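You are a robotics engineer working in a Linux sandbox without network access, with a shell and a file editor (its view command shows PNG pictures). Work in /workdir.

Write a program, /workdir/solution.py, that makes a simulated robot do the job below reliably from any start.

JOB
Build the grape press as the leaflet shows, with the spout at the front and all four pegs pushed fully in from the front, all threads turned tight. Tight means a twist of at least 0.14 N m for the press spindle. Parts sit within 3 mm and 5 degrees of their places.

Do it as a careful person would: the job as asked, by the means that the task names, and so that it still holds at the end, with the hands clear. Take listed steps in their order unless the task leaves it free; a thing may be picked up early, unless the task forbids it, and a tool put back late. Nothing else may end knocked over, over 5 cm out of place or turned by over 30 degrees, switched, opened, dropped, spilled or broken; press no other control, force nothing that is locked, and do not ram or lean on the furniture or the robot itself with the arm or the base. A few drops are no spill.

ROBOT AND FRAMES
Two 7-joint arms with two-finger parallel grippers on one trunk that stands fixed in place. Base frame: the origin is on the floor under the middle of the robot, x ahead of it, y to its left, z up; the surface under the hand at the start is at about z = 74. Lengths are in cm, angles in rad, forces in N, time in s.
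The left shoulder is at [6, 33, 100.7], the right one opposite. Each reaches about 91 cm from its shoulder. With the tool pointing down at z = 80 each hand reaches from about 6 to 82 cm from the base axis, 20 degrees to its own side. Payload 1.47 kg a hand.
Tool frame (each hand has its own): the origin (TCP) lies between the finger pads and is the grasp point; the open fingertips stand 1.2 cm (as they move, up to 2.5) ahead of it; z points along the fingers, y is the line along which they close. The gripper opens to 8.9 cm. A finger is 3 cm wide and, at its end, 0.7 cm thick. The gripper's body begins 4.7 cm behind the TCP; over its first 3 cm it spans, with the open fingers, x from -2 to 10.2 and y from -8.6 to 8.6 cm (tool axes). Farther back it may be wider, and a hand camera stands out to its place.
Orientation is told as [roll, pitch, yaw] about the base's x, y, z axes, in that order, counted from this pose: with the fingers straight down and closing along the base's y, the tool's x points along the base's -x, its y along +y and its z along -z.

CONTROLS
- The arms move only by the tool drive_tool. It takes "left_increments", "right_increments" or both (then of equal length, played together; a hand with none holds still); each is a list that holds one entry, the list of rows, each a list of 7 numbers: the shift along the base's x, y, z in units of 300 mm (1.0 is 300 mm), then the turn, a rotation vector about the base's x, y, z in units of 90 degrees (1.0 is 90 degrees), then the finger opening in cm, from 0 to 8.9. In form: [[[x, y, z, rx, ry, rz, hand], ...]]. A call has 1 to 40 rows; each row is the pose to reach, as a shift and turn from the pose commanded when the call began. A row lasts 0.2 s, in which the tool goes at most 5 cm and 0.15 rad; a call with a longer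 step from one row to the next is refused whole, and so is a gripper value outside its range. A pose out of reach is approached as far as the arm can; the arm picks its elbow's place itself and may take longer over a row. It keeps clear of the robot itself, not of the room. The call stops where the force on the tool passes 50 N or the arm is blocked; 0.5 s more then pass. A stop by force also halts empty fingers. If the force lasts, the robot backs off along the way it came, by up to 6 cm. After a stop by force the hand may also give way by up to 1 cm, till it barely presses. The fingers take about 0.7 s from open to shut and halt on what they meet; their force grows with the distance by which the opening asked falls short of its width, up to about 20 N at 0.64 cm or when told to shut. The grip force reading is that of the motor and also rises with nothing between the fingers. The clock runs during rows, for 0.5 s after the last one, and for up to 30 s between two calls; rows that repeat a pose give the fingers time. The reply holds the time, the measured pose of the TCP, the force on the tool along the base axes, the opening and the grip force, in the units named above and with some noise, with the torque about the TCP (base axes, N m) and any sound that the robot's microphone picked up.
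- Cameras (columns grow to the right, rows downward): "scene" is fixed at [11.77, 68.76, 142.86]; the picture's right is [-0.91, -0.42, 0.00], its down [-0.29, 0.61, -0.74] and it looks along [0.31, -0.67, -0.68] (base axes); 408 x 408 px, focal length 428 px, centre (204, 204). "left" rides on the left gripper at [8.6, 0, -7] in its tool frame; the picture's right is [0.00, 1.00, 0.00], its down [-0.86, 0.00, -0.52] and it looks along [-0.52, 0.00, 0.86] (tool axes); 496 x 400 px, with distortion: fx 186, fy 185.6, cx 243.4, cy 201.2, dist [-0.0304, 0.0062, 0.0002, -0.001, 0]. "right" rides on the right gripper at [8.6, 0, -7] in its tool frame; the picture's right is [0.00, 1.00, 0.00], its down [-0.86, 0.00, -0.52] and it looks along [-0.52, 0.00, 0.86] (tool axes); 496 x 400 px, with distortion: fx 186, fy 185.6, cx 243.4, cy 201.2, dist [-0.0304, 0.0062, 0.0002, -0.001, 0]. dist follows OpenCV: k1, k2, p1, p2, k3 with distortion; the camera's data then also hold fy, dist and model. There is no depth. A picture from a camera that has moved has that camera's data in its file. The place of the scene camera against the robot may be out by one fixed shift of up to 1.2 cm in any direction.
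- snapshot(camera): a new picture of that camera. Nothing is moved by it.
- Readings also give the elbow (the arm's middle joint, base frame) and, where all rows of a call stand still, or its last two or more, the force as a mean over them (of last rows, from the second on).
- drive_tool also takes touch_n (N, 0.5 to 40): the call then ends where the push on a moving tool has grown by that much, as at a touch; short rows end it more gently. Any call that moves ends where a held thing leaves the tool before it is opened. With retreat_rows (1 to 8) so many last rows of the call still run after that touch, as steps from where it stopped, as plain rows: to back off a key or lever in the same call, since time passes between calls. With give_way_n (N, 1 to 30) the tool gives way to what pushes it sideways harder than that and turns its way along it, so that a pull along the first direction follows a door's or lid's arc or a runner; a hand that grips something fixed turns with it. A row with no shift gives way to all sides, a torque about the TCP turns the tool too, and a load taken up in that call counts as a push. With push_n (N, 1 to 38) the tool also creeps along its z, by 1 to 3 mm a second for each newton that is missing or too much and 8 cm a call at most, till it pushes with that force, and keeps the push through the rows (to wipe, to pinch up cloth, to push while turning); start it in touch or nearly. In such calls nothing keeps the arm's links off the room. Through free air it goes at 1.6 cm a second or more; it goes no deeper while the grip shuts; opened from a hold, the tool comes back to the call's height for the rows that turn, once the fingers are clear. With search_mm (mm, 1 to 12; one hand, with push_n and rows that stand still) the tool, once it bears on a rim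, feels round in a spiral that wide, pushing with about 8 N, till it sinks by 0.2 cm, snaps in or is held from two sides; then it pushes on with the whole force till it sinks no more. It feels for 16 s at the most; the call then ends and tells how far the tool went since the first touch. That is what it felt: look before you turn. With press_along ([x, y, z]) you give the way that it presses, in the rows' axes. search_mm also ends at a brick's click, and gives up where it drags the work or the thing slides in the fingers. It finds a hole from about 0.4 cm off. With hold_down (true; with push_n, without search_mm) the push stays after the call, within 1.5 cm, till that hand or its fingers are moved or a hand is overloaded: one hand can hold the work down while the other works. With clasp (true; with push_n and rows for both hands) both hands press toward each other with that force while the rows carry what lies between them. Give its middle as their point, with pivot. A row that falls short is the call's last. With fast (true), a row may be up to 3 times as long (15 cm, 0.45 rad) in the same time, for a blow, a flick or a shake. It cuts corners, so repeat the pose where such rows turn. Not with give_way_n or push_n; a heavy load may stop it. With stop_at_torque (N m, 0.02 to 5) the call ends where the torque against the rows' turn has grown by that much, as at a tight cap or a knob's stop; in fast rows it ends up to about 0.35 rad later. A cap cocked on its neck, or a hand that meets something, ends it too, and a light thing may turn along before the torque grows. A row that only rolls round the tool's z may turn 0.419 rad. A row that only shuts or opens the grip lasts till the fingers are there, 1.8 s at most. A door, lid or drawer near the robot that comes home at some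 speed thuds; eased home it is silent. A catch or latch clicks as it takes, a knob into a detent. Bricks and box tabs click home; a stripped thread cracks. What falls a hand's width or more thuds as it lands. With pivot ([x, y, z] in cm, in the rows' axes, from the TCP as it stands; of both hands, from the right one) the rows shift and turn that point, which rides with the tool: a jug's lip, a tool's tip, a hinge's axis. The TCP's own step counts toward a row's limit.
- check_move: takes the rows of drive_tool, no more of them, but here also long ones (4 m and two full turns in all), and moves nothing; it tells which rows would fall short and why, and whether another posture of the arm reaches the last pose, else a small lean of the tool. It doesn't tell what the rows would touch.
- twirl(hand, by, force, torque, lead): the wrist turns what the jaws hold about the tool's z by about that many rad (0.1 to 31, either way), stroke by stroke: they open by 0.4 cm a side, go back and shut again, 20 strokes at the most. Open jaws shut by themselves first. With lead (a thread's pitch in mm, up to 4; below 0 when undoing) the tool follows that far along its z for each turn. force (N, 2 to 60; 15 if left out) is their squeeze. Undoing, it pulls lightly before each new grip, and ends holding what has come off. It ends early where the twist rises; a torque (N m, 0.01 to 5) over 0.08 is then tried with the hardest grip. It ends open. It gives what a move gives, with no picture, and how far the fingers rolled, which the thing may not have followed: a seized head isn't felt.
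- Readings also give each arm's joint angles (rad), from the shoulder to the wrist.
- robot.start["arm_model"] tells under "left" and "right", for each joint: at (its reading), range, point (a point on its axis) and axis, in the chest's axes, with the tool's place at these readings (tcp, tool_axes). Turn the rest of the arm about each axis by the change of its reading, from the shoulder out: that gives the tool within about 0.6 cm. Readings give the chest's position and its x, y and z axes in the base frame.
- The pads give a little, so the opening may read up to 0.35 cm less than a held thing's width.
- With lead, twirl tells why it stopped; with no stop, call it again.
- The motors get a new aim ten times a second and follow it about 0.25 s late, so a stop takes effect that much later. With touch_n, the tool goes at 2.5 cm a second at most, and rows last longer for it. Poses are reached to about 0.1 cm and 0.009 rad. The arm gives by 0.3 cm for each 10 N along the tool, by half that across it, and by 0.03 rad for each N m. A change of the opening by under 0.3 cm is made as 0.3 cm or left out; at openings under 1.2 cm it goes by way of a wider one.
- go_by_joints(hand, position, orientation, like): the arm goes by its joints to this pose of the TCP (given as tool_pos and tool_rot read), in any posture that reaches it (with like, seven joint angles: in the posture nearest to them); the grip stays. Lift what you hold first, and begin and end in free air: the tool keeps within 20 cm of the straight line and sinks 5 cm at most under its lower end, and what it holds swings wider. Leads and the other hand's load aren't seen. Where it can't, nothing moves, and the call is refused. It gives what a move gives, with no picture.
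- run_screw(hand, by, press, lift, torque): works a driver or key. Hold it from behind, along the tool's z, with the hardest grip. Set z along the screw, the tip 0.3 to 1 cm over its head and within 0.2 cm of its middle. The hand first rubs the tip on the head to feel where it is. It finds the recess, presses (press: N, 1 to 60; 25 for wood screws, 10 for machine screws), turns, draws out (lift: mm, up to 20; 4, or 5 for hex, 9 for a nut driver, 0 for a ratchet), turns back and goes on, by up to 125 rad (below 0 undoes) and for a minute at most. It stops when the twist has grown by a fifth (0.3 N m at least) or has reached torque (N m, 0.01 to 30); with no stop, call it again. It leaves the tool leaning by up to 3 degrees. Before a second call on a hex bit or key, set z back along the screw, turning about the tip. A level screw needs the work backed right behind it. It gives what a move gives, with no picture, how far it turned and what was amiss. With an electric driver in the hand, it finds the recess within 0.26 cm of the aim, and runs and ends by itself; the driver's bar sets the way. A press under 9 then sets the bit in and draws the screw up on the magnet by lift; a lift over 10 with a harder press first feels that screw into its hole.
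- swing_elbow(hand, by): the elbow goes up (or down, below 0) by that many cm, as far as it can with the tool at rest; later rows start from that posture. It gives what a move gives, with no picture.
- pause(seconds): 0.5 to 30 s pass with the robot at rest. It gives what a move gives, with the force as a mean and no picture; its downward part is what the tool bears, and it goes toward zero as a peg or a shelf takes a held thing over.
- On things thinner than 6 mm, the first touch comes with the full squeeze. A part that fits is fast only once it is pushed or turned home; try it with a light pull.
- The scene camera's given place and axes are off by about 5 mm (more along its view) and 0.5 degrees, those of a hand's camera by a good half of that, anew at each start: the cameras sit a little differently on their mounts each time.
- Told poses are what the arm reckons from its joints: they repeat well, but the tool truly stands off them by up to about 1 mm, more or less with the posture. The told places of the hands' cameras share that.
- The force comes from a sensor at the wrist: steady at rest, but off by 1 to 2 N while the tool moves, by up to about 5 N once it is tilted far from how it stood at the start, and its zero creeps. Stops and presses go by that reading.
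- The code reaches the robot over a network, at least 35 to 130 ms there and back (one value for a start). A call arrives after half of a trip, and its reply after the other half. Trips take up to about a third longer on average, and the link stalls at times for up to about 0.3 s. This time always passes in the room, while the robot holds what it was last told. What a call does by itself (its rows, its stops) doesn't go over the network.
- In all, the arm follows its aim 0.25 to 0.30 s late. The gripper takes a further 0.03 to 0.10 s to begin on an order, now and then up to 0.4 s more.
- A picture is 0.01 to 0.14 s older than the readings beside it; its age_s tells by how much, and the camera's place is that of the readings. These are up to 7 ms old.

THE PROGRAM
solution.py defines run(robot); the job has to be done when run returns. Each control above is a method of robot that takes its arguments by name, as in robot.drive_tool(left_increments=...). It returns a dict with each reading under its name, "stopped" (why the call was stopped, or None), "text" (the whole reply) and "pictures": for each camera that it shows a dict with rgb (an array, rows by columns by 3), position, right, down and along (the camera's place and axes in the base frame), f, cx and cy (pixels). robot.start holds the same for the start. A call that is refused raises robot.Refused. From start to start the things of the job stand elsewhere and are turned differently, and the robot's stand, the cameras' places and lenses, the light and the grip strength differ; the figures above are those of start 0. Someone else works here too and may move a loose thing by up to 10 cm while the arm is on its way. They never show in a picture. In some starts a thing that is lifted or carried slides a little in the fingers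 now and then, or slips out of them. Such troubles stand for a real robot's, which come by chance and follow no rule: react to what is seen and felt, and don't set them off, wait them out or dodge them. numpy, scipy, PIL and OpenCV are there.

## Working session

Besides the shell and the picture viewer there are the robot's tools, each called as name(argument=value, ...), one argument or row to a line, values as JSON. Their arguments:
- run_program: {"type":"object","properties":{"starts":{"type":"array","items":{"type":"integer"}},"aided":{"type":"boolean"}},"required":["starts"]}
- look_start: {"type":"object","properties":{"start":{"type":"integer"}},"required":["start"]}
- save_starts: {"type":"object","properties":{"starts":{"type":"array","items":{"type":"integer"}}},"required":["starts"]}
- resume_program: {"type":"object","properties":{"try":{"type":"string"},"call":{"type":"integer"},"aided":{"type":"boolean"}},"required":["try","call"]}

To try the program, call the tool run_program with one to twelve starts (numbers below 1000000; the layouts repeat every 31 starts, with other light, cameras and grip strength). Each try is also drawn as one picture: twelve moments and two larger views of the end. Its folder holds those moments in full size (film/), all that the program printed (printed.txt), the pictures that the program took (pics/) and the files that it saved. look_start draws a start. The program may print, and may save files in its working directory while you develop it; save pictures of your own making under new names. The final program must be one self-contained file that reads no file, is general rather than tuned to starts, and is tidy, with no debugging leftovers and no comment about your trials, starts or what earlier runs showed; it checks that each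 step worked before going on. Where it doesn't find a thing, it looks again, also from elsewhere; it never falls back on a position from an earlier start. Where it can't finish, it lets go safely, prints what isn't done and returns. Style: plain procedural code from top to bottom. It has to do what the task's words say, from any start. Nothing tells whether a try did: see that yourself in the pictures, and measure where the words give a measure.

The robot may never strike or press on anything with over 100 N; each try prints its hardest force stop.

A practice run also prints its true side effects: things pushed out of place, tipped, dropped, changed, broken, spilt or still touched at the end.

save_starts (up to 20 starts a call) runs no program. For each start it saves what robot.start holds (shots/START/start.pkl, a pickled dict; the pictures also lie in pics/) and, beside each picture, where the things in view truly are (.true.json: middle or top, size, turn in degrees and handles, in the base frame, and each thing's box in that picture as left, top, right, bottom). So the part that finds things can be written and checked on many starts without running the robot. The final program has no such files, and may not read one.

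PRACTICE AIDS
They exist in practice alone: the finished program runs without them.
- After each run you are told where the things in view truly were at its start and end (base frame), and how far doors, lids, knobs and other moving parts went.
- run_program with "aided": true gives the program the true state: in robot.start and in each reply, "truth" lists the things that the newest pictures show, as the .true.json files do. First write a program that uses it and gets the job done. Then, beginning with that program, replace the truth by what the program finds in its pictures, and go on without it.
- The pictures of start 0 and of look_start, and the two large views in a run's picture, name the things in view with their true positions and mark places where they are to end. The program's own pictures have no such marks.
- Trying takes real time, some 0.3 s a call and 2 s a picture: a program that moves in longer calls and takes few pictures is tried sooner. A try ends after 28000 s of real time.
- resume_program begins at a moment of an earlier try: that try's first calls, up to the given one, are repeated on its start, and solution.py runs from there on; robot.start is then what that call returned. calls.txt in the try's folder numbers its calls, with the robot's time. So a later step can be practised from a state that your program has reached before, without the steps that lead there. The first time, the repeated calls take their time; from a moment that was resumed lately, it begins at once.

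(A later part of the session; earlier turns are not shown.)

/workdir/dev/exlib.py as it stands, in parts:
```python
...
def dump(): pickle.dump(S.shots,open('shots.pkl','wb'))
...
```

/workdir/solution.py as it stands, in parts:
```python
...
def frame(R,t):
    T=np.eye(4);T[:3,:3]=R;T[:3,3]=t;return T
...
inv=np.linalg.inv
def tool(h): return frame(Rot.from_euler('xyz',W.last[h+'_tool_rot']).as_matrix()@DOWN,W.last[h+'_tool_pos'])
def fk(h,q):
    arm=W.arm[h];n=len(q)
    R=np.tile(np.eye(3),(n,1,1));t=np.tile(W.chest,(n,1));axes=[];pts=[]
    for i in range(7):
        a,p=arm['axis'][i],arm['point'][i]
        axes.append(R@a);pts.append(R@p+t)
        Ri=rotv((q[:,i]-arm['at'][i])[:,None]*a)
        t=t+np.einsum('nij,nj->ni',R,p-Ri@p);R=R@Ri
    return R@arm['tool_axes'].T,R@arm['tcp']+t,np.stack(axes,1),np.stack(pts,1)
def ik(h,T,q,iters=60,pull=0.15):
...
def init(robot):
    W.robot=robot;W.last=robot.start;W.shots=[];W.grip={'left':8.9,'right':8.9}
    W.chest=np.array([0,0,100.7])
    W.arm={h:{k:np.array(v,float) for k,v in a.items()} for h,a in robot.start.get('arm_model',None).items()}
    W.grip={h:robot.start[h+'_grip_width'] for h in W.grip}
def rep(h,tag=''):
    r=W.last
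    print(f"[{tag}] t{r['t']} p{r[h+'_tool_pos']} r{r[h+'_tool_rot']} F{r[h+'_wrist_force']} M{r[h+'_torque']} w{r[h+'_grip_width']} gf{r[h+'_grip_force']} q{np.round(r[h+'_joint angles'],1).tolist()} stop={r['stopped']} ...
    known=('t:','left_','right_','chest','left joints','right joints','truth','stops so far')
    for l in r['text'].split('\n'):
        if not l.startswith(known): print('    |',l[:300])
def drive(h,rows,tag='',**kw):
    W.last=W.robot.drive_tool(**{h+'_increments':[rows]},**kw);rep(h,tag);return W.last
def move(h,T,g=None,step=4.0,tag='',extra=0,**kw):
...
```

```bash
cd /workdir
python - <<'E'
import json,glob
z=set()
for f in glob.glob('/workdir/shots/*/pics/*.true.json'):
    for t in json.load(open(f))['things']:
        if t['name'] in('must pan','post holder'): z.add(t['foot_top_z'][0])
print(z)
E
cat > dev/s0_parts.py <<'E'
"""Builds the grape press: finds the parts with the hand cameras, then plans, fits and checks them one by one.

Lengths are in cm. A pose is a 4 x 4 matrix in the robot's base frame.
"""
from itertools import product
from types import SimpleNamespace

import cv2
import numpy as np
from scipy import ndimage
from scipy.spatial import cKDTree
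from scipy.spatial.transform import Rotation

TABLE = 74.0
HANDS = ("left", "right")
SIDE = {"left": 1, "right": -1}
X, Y, Z = np.eye(3)
SAME = np.eye(4)
inv = np.linalg.inv
norm = np.linalg.norm
state = SimpleNamespace()


# ---------------------------------------------------------------- poses

def shift(vector):
    pose = np.eye(4)
    pose[:3, 3] = vector
    return pose


def turn(axis, degrees):
    pose = np.eye(4)
    pose[:3, :3] = Rotation.from_rotvec(np.radians(degrees) * axis).as_matrix()
    return pose


def apply(pose, points):
    return points @ pose[..., :3, :3].swapaxes(-1, -2) + pose[..., None, :3, 3]


def turn_between(start, end):
    return Rotation.from_matrix(end[..., :3, :3] @ start[..., :3, :3].swapaxes(-1, -2)).as_rotvec()


def pointing_down(place, yaw, tilt=0):
    """A tool pose. With yaw 180 the camera is on the far side, and tilt swings the fingers toward that side."""
    return shift(place) @ turn(Z, yaw) @ turn(Y, tilt + 180)


# ---------------------------------------------------------------- the shapes of the parts

def box(centre, size, colour=None):
    """A block; without a colour it is an opening, of which only the edges count."""
    return SimpleNamespace(axis=None, centre=np.array(centre, float), half=np.array(size) / 2, colour=colour)


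def rod(axis, centre, diameter, length, colour=None, bore=0.0):
    half = np.full(3, diameter / 2)
    half[axis] = length / 2
    return SimpleNamespace(axis=axis, centre=np.array(centre, float), half=half, colour=colour, bore=bore / 2)


BOTH = (-1, 1)
POST_Y = 10.5
SHAPES = {
    "base": [box((0, 0, 4.2), (4.8, 27.4, 3.6), "oak")]
    + [box((s * 4.7, 0, 4.2), (4.6, 14.0, 3.6), "oak") for s in BOTH]
    + [box((0, s * 5.16, 1.2), (19.3, 3.1, 2.4), "walnut") for s in BOTH]
    + [box((0, s * POST_Y, 4.2), (1.7, 2.7, 3.6)) for s in BOTH]
    + [rod(0, (0, s * POST_Y, 4.2), 1.0, 4.8) for s in BOTH]
    + [rod(2, (s * 5.18, t * 5.18, 6.5), 1.5, 1.0, "walnut") for s in BOTH for t in BOTH],
    "pan": [rod(2, (0, 0, 1.5), 13.2, 1.0, "red", 12.4), rod(2, (0, 0, 0.5), 12.7, 1.0, "red", 12.0),
            box((-7.7, 0, 0.75), (2.9, 2.7, 1.5), "red")],
    "basket": [rod(2, (0, 0, 3.75), 10.4, 7.5, "maple", 8.8)],
    "plate": [rod(2, (0, 0, 0.6), 8.5, 1.2, "maple"), rod(2, (0, 0, 2.3), 3.2, 2.2, "maple"),
              rod(2, (0, 0, 3.8), 0.7, 0.8, "steel")],
    "block": [rod(2, (0, 0, 1.2), 4.25, 2.4, "walnut")],
    "post": [box((0, 0, 0), (3.2, 3.6, 12.4), "oak")]
    + [box((0, 0, s * 7.95), (1.6, 2.6, 3.5), "oak") for s in BOTH]
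    + [rod(0, (0, 0, s * 8.0), 1.0, 1.6) for s in BOTH],
    "peg": [rod(2, (0, 0, -1.0), 1.8, 2.0, "walnut"), rod(2, (0, 0, 2.6), 1.0, 5.2, "walnut")],
    "beam": [box((0, 0, 1.8), (4.8, 27.4, 3.6), "oak"), rod(2, (0, 0, 3.8), 4.0, 0), rod(2, (0, 0, 3.8), 2.2, 0)]
    + [box((0, s * POST_Y, 1.8), (1.7, 2.7, 3.6)) for s in BOTH]
    + [rod(0, (0, s * POST_Y, 1.8), 1.0, 4.8) for s in BOTH],
    "spindle": [rod(2, (0, 0, 8.5), 3.2, 2.4, "maple"), rod(1, (0, 0, 8.35), 1.2, 8.6, "maple"),
                rod(2, (0, 0, 4.65), 2.0, 5.3, "maple"), rod(2, (0, 0, 1.0), 1.35, 2.0, "maple")]
    + [rod(1, (0, s * 4.95, 8.35), 1.6, 1.4, "maple") for s in BOTH],
    "post holder": [box((0, 0, 1.9), (8.0, 23.0, 3.8), "maple"), rod(2, (0, -7.5, 3.8), 2.35, 0)]
    + [box((0, y, 3.8), (1.8, 2.8, 0)) for y in (2.0, 8.5)],
    "peg holder": [box((0, 0, 1.3), (5.2, 19.0, 2.6), "maple")],
}


def new_thing(kind, pose, shape=None):
    return SimpleNamespace(kind=kind, pose=pose, shape=shape or SHAPES[kind], fitted=False)


def distance_to(shape, points):
    """Signed distance from points, given in the shape's frame, to its solid pieces."""
    nearest = np.full(points.shape[:-1], 99.0)
    for piece in shape:
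        if piece.colour is None:
            continue
        local = points - piece.centre
        if piece.axis is None:
            over = [np.abs(local[..., i]) - piece.half[i] for i in range(3)]
        else:
            radius = np.hypot(local[..., piece.axis - 1], local[..., piece.axis - 2])
            radial = radius - piece.half[piece.axis - 1]
            over = [np.maximum(radial, piece.bore - radius) if piece.bore else radial,
                    np.abs(local[..., piece.axis]) - piece.half[piece.axis]]
        outside = np.sqrt(sum(np.maximum(o, 0) ** 2 for o in over))
        nearest = np.minimum(nearest, outside + np.minimum(np.max(over, axis=0), 0))
    return nearest


def bounds(shape):
    return (np.min([p.centre - p.half for p in shape], axis=0), np.max([p.centre + p.half for p in shape], axis=0))


def skin(shape, step):
    """Points spread over the surface of a shape."""
    found = []
    for piece in shape:
        if piece.colour is None:
            continue
        grid = np.array(list(product(*[np.linspace(-1, 1, int(2 * h / step) + 2) for h in piece.half])))
        grid = grid[np.abs(grid).max(axis=1) > 0.999]
        if piece.axis is not None:
            across = np.arange(3) != piece.axis
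            ring = grid[:, across]
            grid[:, across] *= (np.abs(ring).max(axis=1) / norm(ring, axis=1).clip(1e-9))[:, None]
        found.append(piece.centre + piece.half * grid)
    found = np.concatenate(found)
    return found[np.abs(distance_to(shape, found)) < 0.01]


def room(points, pads, things):
    """How much more than their pads the points (... x n x 3) stand off the table and the things."""
    spare = points[..., 2] - TABLE - pads
    pads = np.broadcast_to(pads, spare.shape)
    for thing in things:
        low, high = bounds(thing.shape)
        local = (points - thing.pose[:3, 3]) @ thing.pose[:3, :3]
        near = (np.abs(local - (low + high) / 2) - (high - low) / 2).max(axis=-1) < pads + 3
        spare[near] = np.minimum(spare[near], distance_to(thing.shape, local[near]) - pads[near])
    return spare.min(axis=-1).clip(None, 3)

E
cat > dev/s1_arm.py <<'E'

# ---------------------------------------------------------------- the arms and hands as models

HAND_BODY = [box((0.5, 0, -6.4), (5.4, 10.6, 3.4), "white"), box((0, 0, -11.8), (7.4, 10.6, 7.4), "white"),
             box((-4.4, 0, -10.1), (2.8, 5.0, 3.8), "black"), box((9.3, 0, -8.0), (3.4, 2.8, 3.2), "black"),
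             box((5.8, 0, -10.6), (3.8, 1.6, 3.4), "black")]
BODY_SKIN = skin(HAND_BODY, 3.0)
POLE = np.array([-14.0, 0.0])


def fingertip(opening):
    """How far the fingertips stand ahead of the tool's origin."""
    return 2.5 - 1.3 * (opening / 8.9) ** 2.2


def finger_shape(opening):
    tip, half = fingertip(opening), opening / 2
    pieces = (((half + 0.35, tip - 0.5), (3.0, 0.7, 1.0)), ((half + 0.6, tip - 2.6), (3.0, 1.2, 3.2)),
              ((half + 1.7, tip - 5.0), (2.4, 2.2, 1.8)), ((half + 3.2, tip - 6.4), (2.4, 2.6, 1.8)))
    return [box((0, s * y, z), size, "black") for s in BOTH for (y, z), size in pieces]


def hand_points(opening):
    """Points on the hand, in the tool's frame, and the clearance that each should keep."""
    fingers = skin(finger_shape(opening), 1.1)
    pads = np.where(fingers[:, 2] > fingertip(opening) - 4.3, 0.2, 0.4)
    return np.vstack([fingers, BODY_SKIN]), np.concatenate([pads, np.full(len(BODY_SKIN), 1.0)])


def read_arm(hand):
    model = {key: np.array(value, float) for key, value in state.robot.start["arm_model"][hand].items()}
    chest = np.eye(4)
    chest[:3, :3], chest[:3, 3] = np.transpose(state.reply["chest axes"]), state.reply["chest position"]
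    axes, points = model["axis"] / norm(model["axis"], axis=1)[:, None] @ chest[:3, :3].T, apply(chest, model["point"])
    twists = np.zeros((7, 4, 4))
    twists[:, :3, :3] = np.cross(np.eye(3), axes[:, None])
    twists[:, :3, 3] = np.cross(points, axes)
    home = shift(model["tcp"])
    home[:3, :3] = Rotation.from_matrix(model["tool_axes"].T).as_matrix()
    return SimpleNamespace(at=model["at"], low=model["range"][:, 0], high=model["range"][:, 1], axes=axes,
                           points=points, twists=twists, home=chest @ home)


def forward(hand, joints):
    """Tool poses, joint axes and joint places for rows of joint angles."""
    arm = state.arms[hand]
    chain = np.broadcast_to(SAME, (len(joints), 4, 4))
    axes, places = [], []
    for i, twist in enumerate(arm.twists):
        axes.append(chain[:, :3, :3] @ arm.axes[i])
        places.append(chain[:, :3, :3] @ arm.points[i] + chain[:, :3, 3])
        angle = (joints[:, i] - arm.at[i])[:, None, None]
        chain = chain @ (SAME + np.sin(angle) * twist + (1 - np.cos(angle)) * (twist @ twist))
    return chain @ arm.home, np.stack(axes, 1), np.stack(places, 1)


def inverse(hand, poses, joints, rounds=30):
    """Joint angles near the given ones that reach the poses with the elbow up, and whether they do."""
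    arm = state.arms[hand]
    joints = joints.copy()
    for step in range(rounds):
        tools, axes, places = forward(hand, joints)
        error = np.hstack([(poses[:, :3, 3] - tools[:, :3, 3]) / 30, turn_between(tools, poses)])
        effect = np.concatenate([np.cross(axes, tools[:, None, :3, 3] - places) / 30, axes], axis=2)
        drift = np.zeros_like(joints)
        drift[:, 2] = -0.3 * joints[:, 2] * (step < rounds - 5)
        wanted = error - np.einsum("nji,nj->ni", effect, drift)
        change = drift + (effect @ np.linalg.solve(effect.swapaxes(1, 2) @ effect + 0.002 * np.eye(6),
                                                   wanted[..., None]))[..., 0]
        joints += change / np.maximum(1, 2 * np.abs(change).max(axis=1, keepdims=True))
        joints[:, 0::2] = (joints[:, 0::2] + np.pi) % (2 * np.pi) - np.pi
        joints[:, 1::2] = joints[:, 1::2].clip(arm.low[1::2], arm.high[1::2])
    return joints, norm(error, axis=1) < 0.003


def skeleton(hand, joints):
    """The tool poses and points along the arm: 8 on column and upper arm, 6 on the forearm, 6 on the hand."""
    tools, _, places = forward(hand, joints)
    lines = ((places[:, 0] - 27 * Z, places[:, 0], 4), (places[:, 0], places[:, 2], 4), (places[:, 3], places[:, 4], 6))
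    points = [a + (b - a) * k / n for a, b, n in lines for k in range(1, n + 1)]
    on_hand = np.array([[0, 0, -25], [0, 0, -19], [0, 0, -13], [0, 0, -7], [0, 0, -1], [6, 0, -9]])
    return tools, np.concatenate([np.stack(points, 1), apply(tools, on_hand)], axis=1)


def arm_room(hand, joints, things):
    """The tool poses, and the room to spare between the arm and the robot itself, the table and the things."""
    tools, points = skeleton(hand, joints)
    other = HANDS[hand == "left"]
    others = skeleton(other, measured_joints(other)[None])[1]
    apart = norm(points[:, 4:, None] - others[:, None], axis=-1).min(axis=(1, 2)) - 18.5
    own = norm(points[:, 13:, None] - points[:, None, :8], axis=-1).min(axis=(1, 2)) - 15.5
    pole = norm(points[..., :2] - POLE, axis=-1).min(axis=1) - 17
    return tools, np.min([apart, own, pole, room(points[:, 8:16], np.array([8.0] * 6 + [6.5, 5.5]), things)], axis=0)


def strain(hand, joints, things):
    """How awkward the postures are; infinite for those that are not to be used."""
    arm = state.arms[hand]
    play = np.minimum(joints - arm.low, arm.high - joints)
    play[:, 3] = np.minimum(play[:, 3], joints[:, 3] - 0.42)
    spare = arm_room(hand, joints, things)[1]
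    cost = 6 * ((0.6 - play).clip(0) ** 2).sum(axis=1) + 0.5 * np.abs(joints[:, 2]) + 0.1 * np.abs(joints[:, 4])
    return np.where((play.min(axis=1) > 0.12) & (spare > 0), cost + 0.3 * (3 - spare), np.inf)


def postures(hand, chains, things):
    """For each chain of tool poses (n x k x 4 x 4), the best joint angles along it and their strain."""
    arm = state.arms[hand]
    out = chains[:, 0, :3, 3] - 25 * chains[:, 0, :3, 2] - arm.points[0]
    wrists = np.array([(roll, bend, spin) for roll, bend in ((0, 1.2), (0, -0.7), (1.6, 0.9), (-1.6, 0.9))
                       for spin in (-1.6, 1.6)])
    joints = np.zeros((len(chains), len(wrists), 7))
    joints[..., 0] = (np.arctan2(out[:, 1], out[:, 0]) * arm.axes[0, 2])[:, None]
    joints[..., 3], joints[..., 4:] = 1.8, wrists
    joints = joints.reshape(-1, 7)
    chains = np.repeat(chains, len(wrists), axis=0)
    found, cost = np.zeros(chains.shape[:2] + (7,)), np.zeros(len(chains))
    for k in range(chains.shape[1]):
        alive = np.isfinite(cost)
        if not alive.any():
            break
        solved, reached = inverse(hand, chains[alive, k], joints[alive], 12 if k else 30)
        if k:
            reached &= np.abs(solved - joints[alive]).max(axis=1) < 1.0
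        cost[alive] = np.maximum(cost[alive], np.where(reached, strain(hand, solved, things), np.inf))
        joints[alive] = found[alive, k] = solved
    best = cost.reshape(-1, len(wrists)).argmin(axis=1) + np.arange(0, len(cost), len(wrists))
    return found[best], cost[best]


# ---------------------------------------------------------------- moving

def measured_joints(hand):
    return np.array(state.reply[hand + "_joint angles"])


def tool(hand):
    pose = shift(state.reply[hand + "_tool_pos"])
    pose[:3, :3] = Rotation.from_euler("xyz", state.reply[hand + "_tool_rot"]).as_matrix()
    return pose @ turn(Y, 180)


def rows_along(hand, poses, step):
    """Rows that lead from the tool's pose through the poses in straight lines."""
    rows, start = [], tool(hand)
    for a, b in zip([start] + poses[:-1], poses):
        way, spin = b[:3, 3] - a[:3, 3], turn_between(a, b)
        count = int(max(1, np.ceil(norm(way) / step), np.ceil(norm(spin) / 0.12)))
        for k in np.arange(1, count + 1) / count:
            rotation = Rotation.from_rotvec(k * spin) * Rotation.from_rotvec(turn_between(start, a))
            rows.append([*((a[:3, 3] + k * way - start[:3, 3]) / 30), *(rotation.as_rotvec() / (np.pi / 2)),
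                         state.opening[hand]])
    return rows


def drive(hand, rows, **options):
    state.reply = state.robot.drive_tool(**{hand + "_increments": [rows]}, **options)
    return state.reply["stopped"]


def move(hand, pose, step=3.0, **options):
    """Moves the tool in a straight line; tells whether it got there."""
    for _ in range(4):
        rows = rows_along(hand, [pose], step)
        if drive(hand, rows[:40], **options):
            return False
        if len(rows) <= 40:
            break
    return norm(tool(hand)[:3, 3] - pose[:3, 3]) < 0.4


def stand(hand, rows, **options):
    return drive(hand, [[0, 0, 0, 0, 0, 0, state.opening[hand]]] * rows, **options)


def set_fingers(hand, opening):
    state.opening[hand] = float(np.clip(opening, 0, 8.9))
    stand(hand, 2)


def obstacles(*left_out):
    return [t for t in state.things + state.clutter if not any(t is other for other in left_out)]


def path_room(hand, stops):
    """The least room to spare for the arm, the hand and its load on the way through these postures."""
    joints = np.vstack([np.linspace(a, b, int(np.abs(b - a).max() / 0.05) + 2) for a, b in zip(stops, stops[1:])])
    load = state.load[hand]
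    things = obstacles(load.thing if load else None)
    tools, spare = arm_room(hand, joints, things)
    points, pads = hand_points(state.reply[hand + "_grip_width"])
    if load:
        carried = apply(load.pose, skin(load.thing.shape, 1.5))
        points, pads = np.vstack([points, carried]), np.concatenate([pads, np.full(len(carried), 0.2)])
        if load.thing.kind == "basket":
            spare = np.minimum(spare, 30 * ((tools @ load.pose)[:, 2, 2] - 0.85))
    spare = np.minimum(spare, room(apply(tools, points), pads, things))
    gone = np.concatenate([[0], np.abs(np.diff(joints, axis=0)).max(axis=1).cumsum()])
    wanted = np.minimum(min(spare[0], 1) - 0.2 + 10 * gone, min(spare[-1], 1) - 0.2 + 10 * (gone[-1] - gone))
    return (spare - wanted.clip(None, 2.0)).min()


def raised(joints, angle):
    """The posture with the whole arm swung up about the shoulder."""
    return joints + angle * np.array([0, -1, 0, 0, 0, np.cos(joints[4]), 0])


def hop(hand, joints, pose=None):
    pose = forward(hand, joints[None])[0][0] if pose is None else pose
    angles = Rotation.from_matrix((pose @ turn(Y, 180))[:3, :3]).as_euler("xyz")
    try:
        state.reply = state.robot.go_by_joints(hand=hand, position=pose[:3, 3].tolist(),
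                                               orientation=angles.tolist(), like=joints.tolist())
    except state.robot.Refused:
        return move(hand, pose)
    return not state.reply["stopped"]


def route(hand, start, goal):
    """Postures that lead from start to goal, as low as is clear of everything; None if there is no such way."""
    ways = [[start, raised(start, a), raised(goal, b), goal]
            for a, b in sorted(product((0, 0.12, 0.25, 0.4, 0.6), repeat=2), key=sum)]
    for lean, fold in product((-0.1, -0.4), (1.5, 1.1)):
        high = [np.array([q[0], lean, 0, fold, *q[4:]]) for q in (start, goal)]
        ways.append([start, raised(start, 0.2), *high, raised(goal, 0.2), goal])
    return next((way for way in ways if path_room(hand, way) >= 0), None)


def travel(hand, goal, pose=None):
    """Takes the arm by its joints to the goal posture, and the tool to the pose if one is given."""
    way = route(hand, measured_joints(hand), goal)
    if way is None:
        return False
    stops = [q for a, b in zip(way, way[1:]) for q in np.linspace(a, b, int(np.ceil(np.abs(b - a).max() / 0.9)) + 1)[1:]]
    return all(hop(hand, q) for q in stops[:-1]) and hop(hand, goal, pose)


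def go_to(hand, pose):
    joints, cost = postures(hand, pose[None, None], obstacles())
    return bool(np.isfinite(cost[0])) and travel(hand, joints[0, 0], pose)


def park(hand):
    side = SIDE[hand]
    pose = pointing_down((24, side * 80, 112), 180 + side * 69)
    return norm(tool(hand)[:3, 3] - pose[:3, 3]) < 3 or go_to(hand, pose)

E
cat > dev/cover.py <<'E'
import pickle,numpy as np
exec(open('dev/s0_parts.py').read());exec(open('dev/s1_arm.py').read())
s=pickle.load(open('shots/0/start.pkl','rb'))
state.robot=SimpleNamespace(start=s);state.reply=dict(s);state.arms={h:read_arm(h) for h in HANDS};state.things=[];state.clutter=[];state.load={h:None for h in HANDS}
for h in HANDS: print(np.abs(forward(h,measured_joints(h)[None])[0][0]-tool(h)).max())
import time
for h in HANDS:
    state.reply[HANDS[h=='left']+'_joint angles']=[-1.2,0,0,1.5,0,1.5,0]
    t=time.time();q,c=postures(h,pointing_down((24,SIDE[h]*80,112),180+SIDE[h]*69)[None,None],[]);print(q.round(2),c,time.time()-t)
print(len(hand_points(4)[0]))
V=[(31,54,105,180,42),(33,22,105,180,42),(36,-4,105,170,42),(60,-2,105,160,10),(62,26,105,180,10),(58,54,105,205,10),(46,30,105,100,8),(46,36,105,280,8)]
g=np.array([(x,y,76) for x in range(22,90,4) for y in range(-72,76,6)],float);cnt=np.zeros(len(g))
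for h in HANDS:
    s_=SIDE[h]
    for x,y,z,yaw,tilt in V:
        T=pointing_down((x,s_*y,z),s_*yaw,tilt);q,c=postures(h,T[None,None],[])
        if h=='left': print(q[0,0].round(1),c.round(1))
        o=apply(T,np.array([[8.6,0,-7]]))[0];A=np.array([[0,1,0],[-.86,0,-.52],[-.52,0,.86]])@T[:3,:3].T
        P=(g-o)@A.T;u=P[:,0]/P[:,2]*180+243;v=P[:,1]/P[:,2]*180+201
        cnt+=(P[:,2]>0)&(u>0)&(u<496)&(v>0)&(v<np.minimum(335,215+np.maximum(0,np.abs(u-243)-25)*1.0))&(np.linalg.norm(P,axis=1)<65)
print(cnt.reshape(17,-1).astype(int))
E
python dev/cover.py
```

```text
{74.0}
0.027643469668298337
0.037525277580002125
[[[-1.21  0.11  0.    1.47  0.    1.56 -0.  ]]] [0.00019486] 0.008930683135986328
[[[-1.21  0.11  0.    1.47 -0.    1.56 -0.  ]]] [0.00019371] 0.008389949798583984
420
[-1.3 -0.3  0.   2.3 -2.3 -1.1  1.5] [0.2]
[ 1.  -0.6 -0.   2.5  2.4 -1.  -1.8] [0.2]
[ 1.1 -0.3 -0.   2.3 -0.8  0.8  1.4] [0.1]
[ 0.6  0.5  0.   1.2 -0.   1.3  0.2] [0.]
[ 0.1  0.2  0.   1.7 -0.   1.2  0.1] [0.]
[-0.4  0.1  0.   1.7 -0.   1.1  0.1] [0.]
[-0.  -0.3  0.   2.1  0.1  1.3 -1.4] [0.]
[ 0.  -0.2 -0.   2.1 -0.1  1.4  1.8] [0.]
[[ 1  2  1  2  4  3  3  5  6  5  4  4  2  4  4  5  6  5  3  3  4  2  1  2
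   1]
 [ 3  2  1  3  4  4  6  6  6  5  4  4  4  4  4  5  6  6  6  4  4  3  1  2
   3]
 [ 3  2  2  4  3  6  6  6  7  5  5  6  2  6  5  5  7  6  6  6  3  4  2  2
   3]
 [ 3  3  3  4  3  7  7  6  7  7  6  5  4  5  6  7  7  6  7  7  3  4  3  3
   3]
 [ 3  4  4  5  6  6  8  7  7  7  7  6  4  6  7  7  7  7  8  6  6  5  4  4
   3]
 [ 3  4  5  5  6  8  8  8  8  9  9  8  4  8  9  9  8  8  8  8  6  5  5  4
   3]
 [ 3  4  5  5  6  9  8  9 10  9 10  9  6  9 10  9 10  9  8  9  6  5  5  4
   3]
 [ 3  4  5  5  7 10 10  9  9 11 11  9  8  9 11 11  9  9 10 10  7  5  5  4
   3]
 [ 3  4  5  5  8 10 10 10 11 11 11  9  8  9 11 11 11 10 10 10  8  5  5  4
   3]
 [ 3  4  5  6  8 10 10 10 11 11 11  9  8  9 11 11 11 10 10 10  8  6  5  4
   3]
 [ 3  3  6  6  9  9 10 10 11 11 10  9  8  9 10 11 11 10 10  9  8  6  6  3
   3]
 [ 3  4  6  6  8  9 10 10 11 12 10  9  8  9 10 12 10 10 10  9  7  6  6  4
   3]
 [ 3  4  5  6  8  9  9 10 10 10 10  9  8  9 10 10 10 10  9  9  7  6  5  4
   3]
 [ 3  5  5  6  7  7  9 10  9 10 10  9  8  9 10 10  9 10  9  7  7  6  5  5
   2]
 [ 2  4  5  5  6  7  7  7  9 10 10  7  8  8 10  9  9  7  7  7  6  5  5  4
   2]
 [ 0  2  5  5  5  6  6  6  7  9 10  8  6  8 10  9  7  6  6  5  5  5  5  2
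   0]
 [ 0  1  1  4  4  4  5  5  5  6  6  6  6  6  6  6  5  5  5  4  4  4  1  0
   0]]
```

```bash
cd /workdir && python - <<'E'
s=open('dev/cover.py').read()
import re
s=re.sub(r"V=\[.*\]\n","V=[(28,56,105,250,20),(28,44,105,110,20),(29,14,105,250,20),(32,6,105,90,20),(44,14,105,160,28),(62,6,105,160,12),(64,32,105,190,12),(56,58,105,215,12),(44,42,105,190,28)]\n",s)
open('dev/cover.py','w').write(s)
E
python dev/cover.py | tail -n +6 | python -c "
import sys,re
t=sys.stdin.read().replace('\n   ',' ').replace('\n  ',' ');print(t)"
```

```text
[-0.6 -0.8 -0.   2.6 -0.2  1.1  0.6] [0.]
[-0.8 -0.7 -0.   2.4  0.3  1.6 -2. ] [0.]
[ 0.9 -0.5  0.   2.3 -0.3  1.6  2.2] [0.]
[ 0.6 -0.5  0.   2.4  0.3  1.1 -1. ] [0.]
[ 0.5 -0.5  0.   2.5 -0.1  0.7  0.2] [0.]
[ 0.5  0.3 -0.   1.4 -0.   1.2  0.1] [0.]
[ 0.   0.2  0.   1.6 -0.   1.1  0.2] [0.]
[-0.5  0.1  0.   1.7 -0.   1.1  0.2] [0.]
[-0.2 -0.7 -0.   2.6  0.   0.8 -0.1] [0.]
[[ 3  3  1  1  1  2  2  3  4  5  6  4  4  4  6  5  4  3  2  2  1  1  1  3 3]
 [ 3  3  3  1  2  2  2  3  5  5  5  4  6  4  5  5  5  3  2  2  2  1  3  3 3]
 [ 3  4  4  3  2  2  2  4  5  5  6  5  6  5  6  5  5  4  2  2  2  3  4  4 3]
 [ 3  4  5  5  4  2  4  4  5  6  6  7  6  7  6  6  5  4  4  2  4  5  5  4 3]
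 [ 4  4  6  5  4  4  6  4  6  6  6  9 10  9  6  6  6  4  6  4  4  5  6  4 4]
 [ 5  5  6  5  6  6  6  7  6  6  7 10 10 10  7  6  6  7  6  6  6  5  6  5 5]
 [ 5  5  6  5  6  8  8  7  8 10 10 11 12 11 10 10  8  7  8  8  6  5  6  5 5]
 [ 5  5  6  6  6  8  9  9 10 11 11 11 12 11 11 11 10  9  9  7  6  6  6  5 5]
 [ 5  5  6  7  7  8 10  9 12 13 11 12 12 12 11 13 12  9 10  7  7  7  6  5 5]
 [ 5  5  6  7  7  8 10 11 13 14 12 12 12 12 12 14 13 11 10  7  7  7  6  5 5]
 [ 5  5  6  7  7  8 10 11 12 12 12 12 12 12 12 12 12 11 10  7  7  7  6  5 5]
 [ 5  5  6  7  7  8 10 11 12 12 12 11 12 11 12 12 12 11 10  7  7  7  6  5 5]
 [ 5  5  5  7  7  7  9 11 11 11 12 11 12 11 12 11 11 11  9  7  7  7  5  5 5]
 [ 4  5  5  7  7  7  8 10 11 11 11 11 12 11 11 10 11 10  8  7  7  7  5  5 4]
 [ 4  4  4  7  7  6  6  8  8 10 11 10 10 10 11 10  9  8  6  7  7  7  4  4 4]
 [ 2  3  3  4  5  5  5  5  5  6  7  8  8  9  9  7  6  5  5  5  5  3  3  3 2]
 [ 0  1  2  3  4  5  5  5  5  5  4  5  4  5  4  5  5  5  5  5  4  3  2  1 0]]
```

```bash
cd /workdir && cat > dev/cover2.py <<'E'
import pickle,numpy as np
exec(open('dev/s0_parts.py').read());exec(open('dev/s1_arm.py').read())
s=pickle.load(open('shots/0/start.pkl','rb'))
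state.robot=SimpleNamespace(start=s);state.reply=dict(s);state.arms={h:read_arm(h) for h in HANDS};state.things=[];state.clutter=[];state.load={h:None for h in HANDS}
state.reply['right_joint angles']=[-1.2,0,0,1.5,0,1.5,0]
g=np.array([(x,y,z) for z in(76,) for x in range(24,86,4) for y in range(-66,67,6)],float)
C=[(x,y,106,yaw,t) for x in(28,38,50,62) for y in(0,15,30,45,60) for yaw in(60,90,120,150,180,210,240,270,300) for t in(0,15,30)]
T=np.array([pointing_down(c[:3],*c[3:]) for c in C]);q,c=postures('left',T[:,None],[])
ok=(c<0.3)&(np.abs(q[:,0,4])<0.9);C=[a for a,b in zip(C,ok) if b];T=T[ok];Q=q[ok,0]
def vis(T,g):
    o=apply(T,np.array([[8.6,0,-7]]))[0];A=np.array([[0,1,0],[-.86,0,-.52],[-.52,0,.86]])@T[:3,:3].T
    P=(g-o)@A.T;u=P[:,0]/P[:,2]*180+243;v=P[:,1]/P[:,2]*180+201
    return ((P[:,2]>0)&(u>8)&(u<488)&(v>8)&(v<np.minimum(325,205+np.maximum(0,np.abs(u-243)-30)*1.0)))*np.clip((75-norm(P,axis=1))/25,0,1)
M=np.array([vis(t,g)+vis(t,g*[1,-1,1]) for t in T]);print(M.shape)
rng=np.random.default_rng(0);best=None
for r in range(30):
    S=list(rng.choice(len(M),8))
    for it in range(40):
        i=it%8;rest=M[[s for k,s in enumerate(S) if k!=i]].sum(0)
        sc=np.exp(-(rest+M)*0.7).sum(1)+np.array([1e3*any(C[k][:2]==C[s][:2] for j,s in enumerate(S) if j!=i) for k in range(len(M))]);S[i]=sc.argmin()
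    if best is None or sc.min()<best[0]: best=(sc.min(),S[:])
print(best[0]);np.set_printoptions(linewidth=200)
for k in best[1]: print(C[k],Q[k].round(1))
print(M[best[1]].sum(0).reshape(16,-1).round().astype(int))
E
python dev/cover2.py
```

```text
(486, 368)
7.3858386170134915
(62, 30, 106, 270, 30) [ 0.3  0.4 -0.   1.4 -0.5  1.6  1.9]
(50, 15, 106, 180, 30) [ 0.5 -0.3 -0.   2.3 -0.3  0.7  0.7]
(50, 30, 106, 300, 30) [ 0.3  0.2  0.   1.6 -0.4  1.8  2.4]
(38, 30, 106, 180, 30) [ 0.1 -1.   0.   2.7 -0.1  0.9  0.1]
(38, 15, 106, 180, 30) [ 0.7 -0.7  0.   2.6 -0.4  0.9  0.8]
(50, 45, 106, 270, 15) [-0.1 -0.1 -0.   1.9 -0.3  1.3  1.5]
(62, 15, 106, 60, 30) [ 0.1  0.6  0.   1.   0.5  1.7 -2. ]
(50, 60, 106, 90, 30) [-0.7  0.4 -0.   1.2  0.4  1.8 -2.3]
[[4 5 5 5 5 5 5 5 4 5 5 5 5 5 4 5 5 5 5 5 5 5 4]
 [5 5 6 6 5 6 5 5 5 5 7 5 7 5 5 5 5 6 5 6 6 5 5]
 [5 6 7 7 6 6 6 5 6 6 6 5 6 6 6 5 6 6 6 7 7 6 5]
 [4 6 7 7 8 7 6 6 8 6 6 6 6 6 8 6 6 7 8 7 7 6 4]
 [4 6 7 7 8 7 6 7 8 6 7 6 7 6 8 7 6 7 8 7 7 6 4]
 [4 5 7 8 8 8 7 7 7 7 7 6 7 7 7 7 7 8 8 8 7 5 4]
 [4 5 6 7 8 8 7 6 7 7 7 8 7 7 7 6 7 8 8 7 6 5 4]
 [4 5 6 7 7 7 7 7 7 7 8 8 8 7 7 7 7 7 7 7 6 5 4]
 [4 5 6 7 7 7 6 6 7 8 8 8 8 8 7 6 6 7 7 7 6 5 4]
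 [4 6 6 7 7 7 6 6 7 7 8 8 8 7 7 6 6 7 7 7 6 6 4]
 [4 6 6 7 7 8 6 6 7 6 8 8 8 6 7 6 6 8 7 7 6 6 4]
 [5 5 6 6 7 8 6 6 6 6 7 7 7 6 6 6 6 8 7 6 6 5 5]
 [5 5 6 6 7 8 7 6 6 6 7 7 7 6 6 6 7 8 7 6 6 5 5]
 [4 5 5 6 7 7 8 6 5 6 7 7 7 6 5 6 8 7 7 6 5 5 4]
 [4 5 5 6 6 7 7 6 6 6 6 6 6 6 6 6 7 7 6 6 5 5 4]
 [3 4 4 4 4 5 5 4 4 4 4 4 4 4 4 4 5 5 4 4 4 4 3]]
```

```bash
cd /workdir && cat > dev/collect.py <<'E'

import pickle
SURVEY = ((50, 60, 90, 30), (28, 44, 270, 15), (50, 45, 270, 15), (62, 30, 270, 30), (50, 30, 300, 30), (38, 30, 180, 30),
          (38, 15, 180, 30), (50, 15, 180, 30), (62, 15, 60, 30), (28, 12, 90, 15))
def run(robot):
    state.robot, state.reply = robot, robot.start
    state.arms = {hand: read_arm(hand) for hand in HANDS}
    state.opening = {hand: 0.0 for hand in HANDS}
    state.load = {hand: None for hand in HANDS}
    state.things = []
    state.clutter = [new_thing("unseen", SAME, [box((65, 0, 85), (90, 220, 21), "any"), box((93, 0, 88), (34, 220, 27), "any")])]
    for hand in HANDS:
        pose = tool(hand)
        print(hand, 'apart', move(hand, shift((0, SIDE[hand] * max(0, 34 - SIDE[hand] * pose[1, 3]), 108 - pose[2, 3])) @ pose))
    for hand in HANDS:
        print(hand, 'park', park(hand))
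    shots = []
    for hand in HANDS:
        for x, y, yaw, tilt in SURVEY:
            t = state.reply['t']
            ok = go_to(hand, pointing_down((x, SIDE[hand] * y, 106), SIDE[hand] * yaw, tilt))
            if not ok: print(hand, x, y, 'failed', state.reply['text'][-300:])
            r = robot.snapshot(camera=hand)
            shots.append((hand, r['pictures'][hand], {k: v for k, v in state.reply.items() if k != 'pictures'}, r.get('truth')))
        print(hand, 'park', park(hand))
    pickle.dump(shots, open('survey.pkl', 'wb'))
E
cat dev/s0_parts.py dev/s1_arm.py dev/collect.py > solution.py
```

```text
(no output)
```

run_program(
  starts=[0,21],
  aided=true,
)

```text
start 0: the program ran to its end; ended at 107 s after 77 calls; force stops 0; side effects: none; picture: runs/018_start0/film.png
truly, at the start (base frame, cm): must pan middle [41.7, -36.9, 75.0], turned 21.0 degrees; grape basket middle [60.1, -24.4, 77.7], turned -32.0 degrees; pressing plate middle [39.0, -60.3, 76.1], turned -150.0 degrees; thrust block middle [57.7, -48.0, 75.2], turned -55.0 degrees; press beam middle [48.2, 27.5, 75.9], turned 86.0 degrees; press post middle [31.5, 31.2, 75.6], turned -67.0 degrees; walnut peg middle [37.4, 18.7, 76.5], turned -122.0 degrees; walnut peg middle [32.5, 10.9, 76.5], turned -122.0 degrees; press post middle [68.4, 6.6, 75.6], turned 179.0 degrees; walnut peg middle [35.0, 14.8, 76.5], turned -122.0 degrees; walnut peg middle [30.1, 7.0, 76.5], turned -122.0 degrees; press spindle middle [69.6, 21.4, 78.8], turned 92.0 degrees; peg holder middle [34.6, 12.4, 75.3], turned -122.0 degrees; post holder middle [59.5, 17.0, 75.9], turned -90.0 degrees
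truly, at the end (base frame, cm): must pan middle [41.7, -36.9, 75.0], turned 21.0 degrees; grape basket middle [60.1, -24.4, 77.7], turned -32.0 degrees; pressing plate middle [39.0, -60.3, 76.1], turned -150.0 degrees; thrust block middle [57.7, -48.0, 75.2], turned -55.0 degrees; press beam middle [48.2, 27.5, 75.9], turned 86.0 degrees; press post middle [31.5, 31.2, 75.6], turned -67.0 degrees; walnut peg middle [37.4, 18.7, 76.5], turned -122.0 degrees; walnut peg middle [32.5, 10.9, 76.5], turned -122.0 degrees; press post middle [68.4, 6.6, 75.6], turned 179.0 degrees; walnut peg middle [35.0, 14.8, 76.5], turned -122.0 degrees; walnut peg middle [30.1, 7.0, 76.5], turned -122.0 degrees; press spindle middle [69.6, 21.4, 78.8], turned 92.0 degrees
left apart True
right apart True
left park True
right park True
left park True
right park True

start 21: the program ran to its end; ended at 97 s after 77 calls; force stops 0; side effects: none; picture: runs/018_start21/film.png
truly, at the start (base frame, cm): must pan middle [34.8, -31.9, 75.0], turned -78.0 degrees; grape basket middle [54.0, -35.0, 77.7], turned -176.0 degrees; pressing plate middle [36.0, -52.2, 76.1], turned -128.0 degrees; thrust block middle [52.0, -52.6, 75.2], turned 139.0 degrees; press beam middle [40.9, 18.7, 75.9], turned -90.0 degrees; press post middle [59.0, -8.0, 75.6], turned 14.0 degrees; walnut peg middle [25.0, 19.0, 76.5], turned -83.0 degrees; walnut peg middle [26.2, 9.9, 76.5], turned -83.0 degrees; press post middle [67.4, 18.6, 75.6], turned -146.0 degrees; walnut peg middle [25.6, 14.5, 76.5], turned -83.0 degrees; walnut peg middle [26.7, 5.3, 76.5], turned -83.0 degrees; press spindle middle [39.9, -0.1, 78.8], turned -18.0 degrees; post holder middle [54.5, 17.0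, 75.9], turned -90.0 degrees; peg holder middle [26.9, 12.4, 75.3], turned -83.0 degrees; press leaflet middle [78.0, -22.5, 87.3], turned -86.0 degrees
truly, at the end (base frame, cm): must pan middle [34.8, -31.9, 75.0], turned -78.0 degrees; grape basket middle [54.0, -35.0, 77.7], turned -176.0 degrees; pressing plate middle [36.0, -52.2, 76.1], turned -128.0 degrees; thrust block middle [52.0, -52.6, 75.2], turned 139.0 degrees; press beam middle [40.9, 18.7, 75.9], turned -90.0 degrees; press post middle [59.0, -8.0, 75.6], turned 14.0 degrees; walnut peg middle [25.0, 19.0, 76.5], turned -83.0 degrees; walnut peg middle [26.2, 9.9, 76.5], turned -83.0 degrees; press post middle [67.4, 18.6, 75.6], turned -146.0 degrees; walnut peg middle [25.6, 14.5, 76.5], turned -83.0 degrees; walnut peg middle [26.7, 5.3, 76.5], turned -83.0 degrees; press spindle middle [39.9, -0.1, 78.8], turned -18.0 degrees
left apart True
right apart True
left park True
right park True
left park True
right park True
```

```bash
cd /workdir; ls runs | tail -3; cat runs/018_start0/calls.txt | awk '{print $2,$4}' | tr '\n' ' '
```

```text
017_start0
018_start0
018_start21
2.6 drive_tool 3.8 drive_tool 5.7 go_by_joints 7.3 go_by_joints 9.0 go_by_joints 10.6 go_by_joints 12.4 go_by_joints 14.2 go_by_joints 15.9 go_by_joints 17.6 go_by_joints 19.3 go_by_joints 20.9 go_by_joints 21.0 snapshot 22.7 go_by_joints 24.3 go_by_joints 25.9 go_by_joints 27.6 go_by_joints 29.2 go_by_joints 29.2 snapshot 31.8 go_by_joints 31.8 snapshot 33.3 go_by_joints 33.4 snapshot 35.6 go_by_joints 35.7 snapshot 37.3 go_by_joints 39.0 go_by_joints 40.6 go_by_joints 40.7 snapshot 43.1 go_by_joints 43.2 snapshot 45.3 go_by_joints 45.3 snapshot 47.1 go_by_joints 48.9 go_by_joints 50.7 go_by_joints 50.8 snapshot 53.2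 go_by_joints 54.9 go_by_joints 54.9 snapshot 57.2 go_by_joints 58.7 go_by_joints 61.0 go_by_joints 62.9 go_by_joints 64.6 go_by_joints 66.2 go_by_joints 66.3 snapshot 67.9 go_by_joints 69.6 go_by_joints 71.2 go_by_joints 72.8 go_by_joints 74.5 go_by_joints 74.5 snapshot 77.0 go_by_joints 77.1 snapshot 78.7 go_by_joints 78.8 snapshot 81.0 go_by_joints 81.1 snapshot 82.7 go_by_joints 84.4 go_by_joints 86.8 go_by_joints 86.9 snapshot 89.3 go_by_joints 89.4 snapshot 91.4 go_by_joints 91.5 snapshot 93.3 go_by_joints 95.1 go_by_joints 96.9 go_by_joints 97.0 snapshot 98.6 go_by_joints 100.4 go_by_joints 100.4 snapshot 102.8 go_by_joints 105.0 go_by_joints 107.3 go_by_joints 
```

```bash
cd /workdir && cat > dev/showsurvey.py <<'E'
import sys,pickle,cv2,numpy as np
sh=pickle.load(open(sys.argv[1]+'/survey.pkl','rb'))
ims=[cv2.resize(p['rgb'][:350,:,::-1],None,fx=0.72,fy=0.72,interpolation=cv2.INTER_AREA) for h,p,r,t in sh]
cv2.imwrite('tmp/a.png',np.vstack([np.hstack(ims[i:i+5]) for i in range(0,20,5)]))
print([(round(p['age_s'],2),np.round(np.array(r[h+'_tool_pos'])).tolist()) for h,p,r,t in sh][:4])
print(sh[5][3][:2])
E
python dev/showsurvey.py runs/018_start21
```

```text
[(0.05, [50.0, 60.0, 106.0]), (0.04, [28.0, 44.0, 106.0]), (0.02, [50.0, 45.0, 106.0]), (0.05, [62.0, 30.0, 106.0])]
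[{'name': 'must pan', 'centre': [34.8, -31.9, 75.0], 'size': [13.2, 15.7, 2.0], 'yaw': -78.0, 'tilt': 0, 'foot_top_z': [74.0, 76.0]}, {'name': 'grape basket', 'centre': [54.0, -35.0, 77.7], 'size': [10.4, 10.4, 7.5], 'yaw': -176.0, 'tilt': 0, 'foot_top_z': [74.0, 81.5]}]
```

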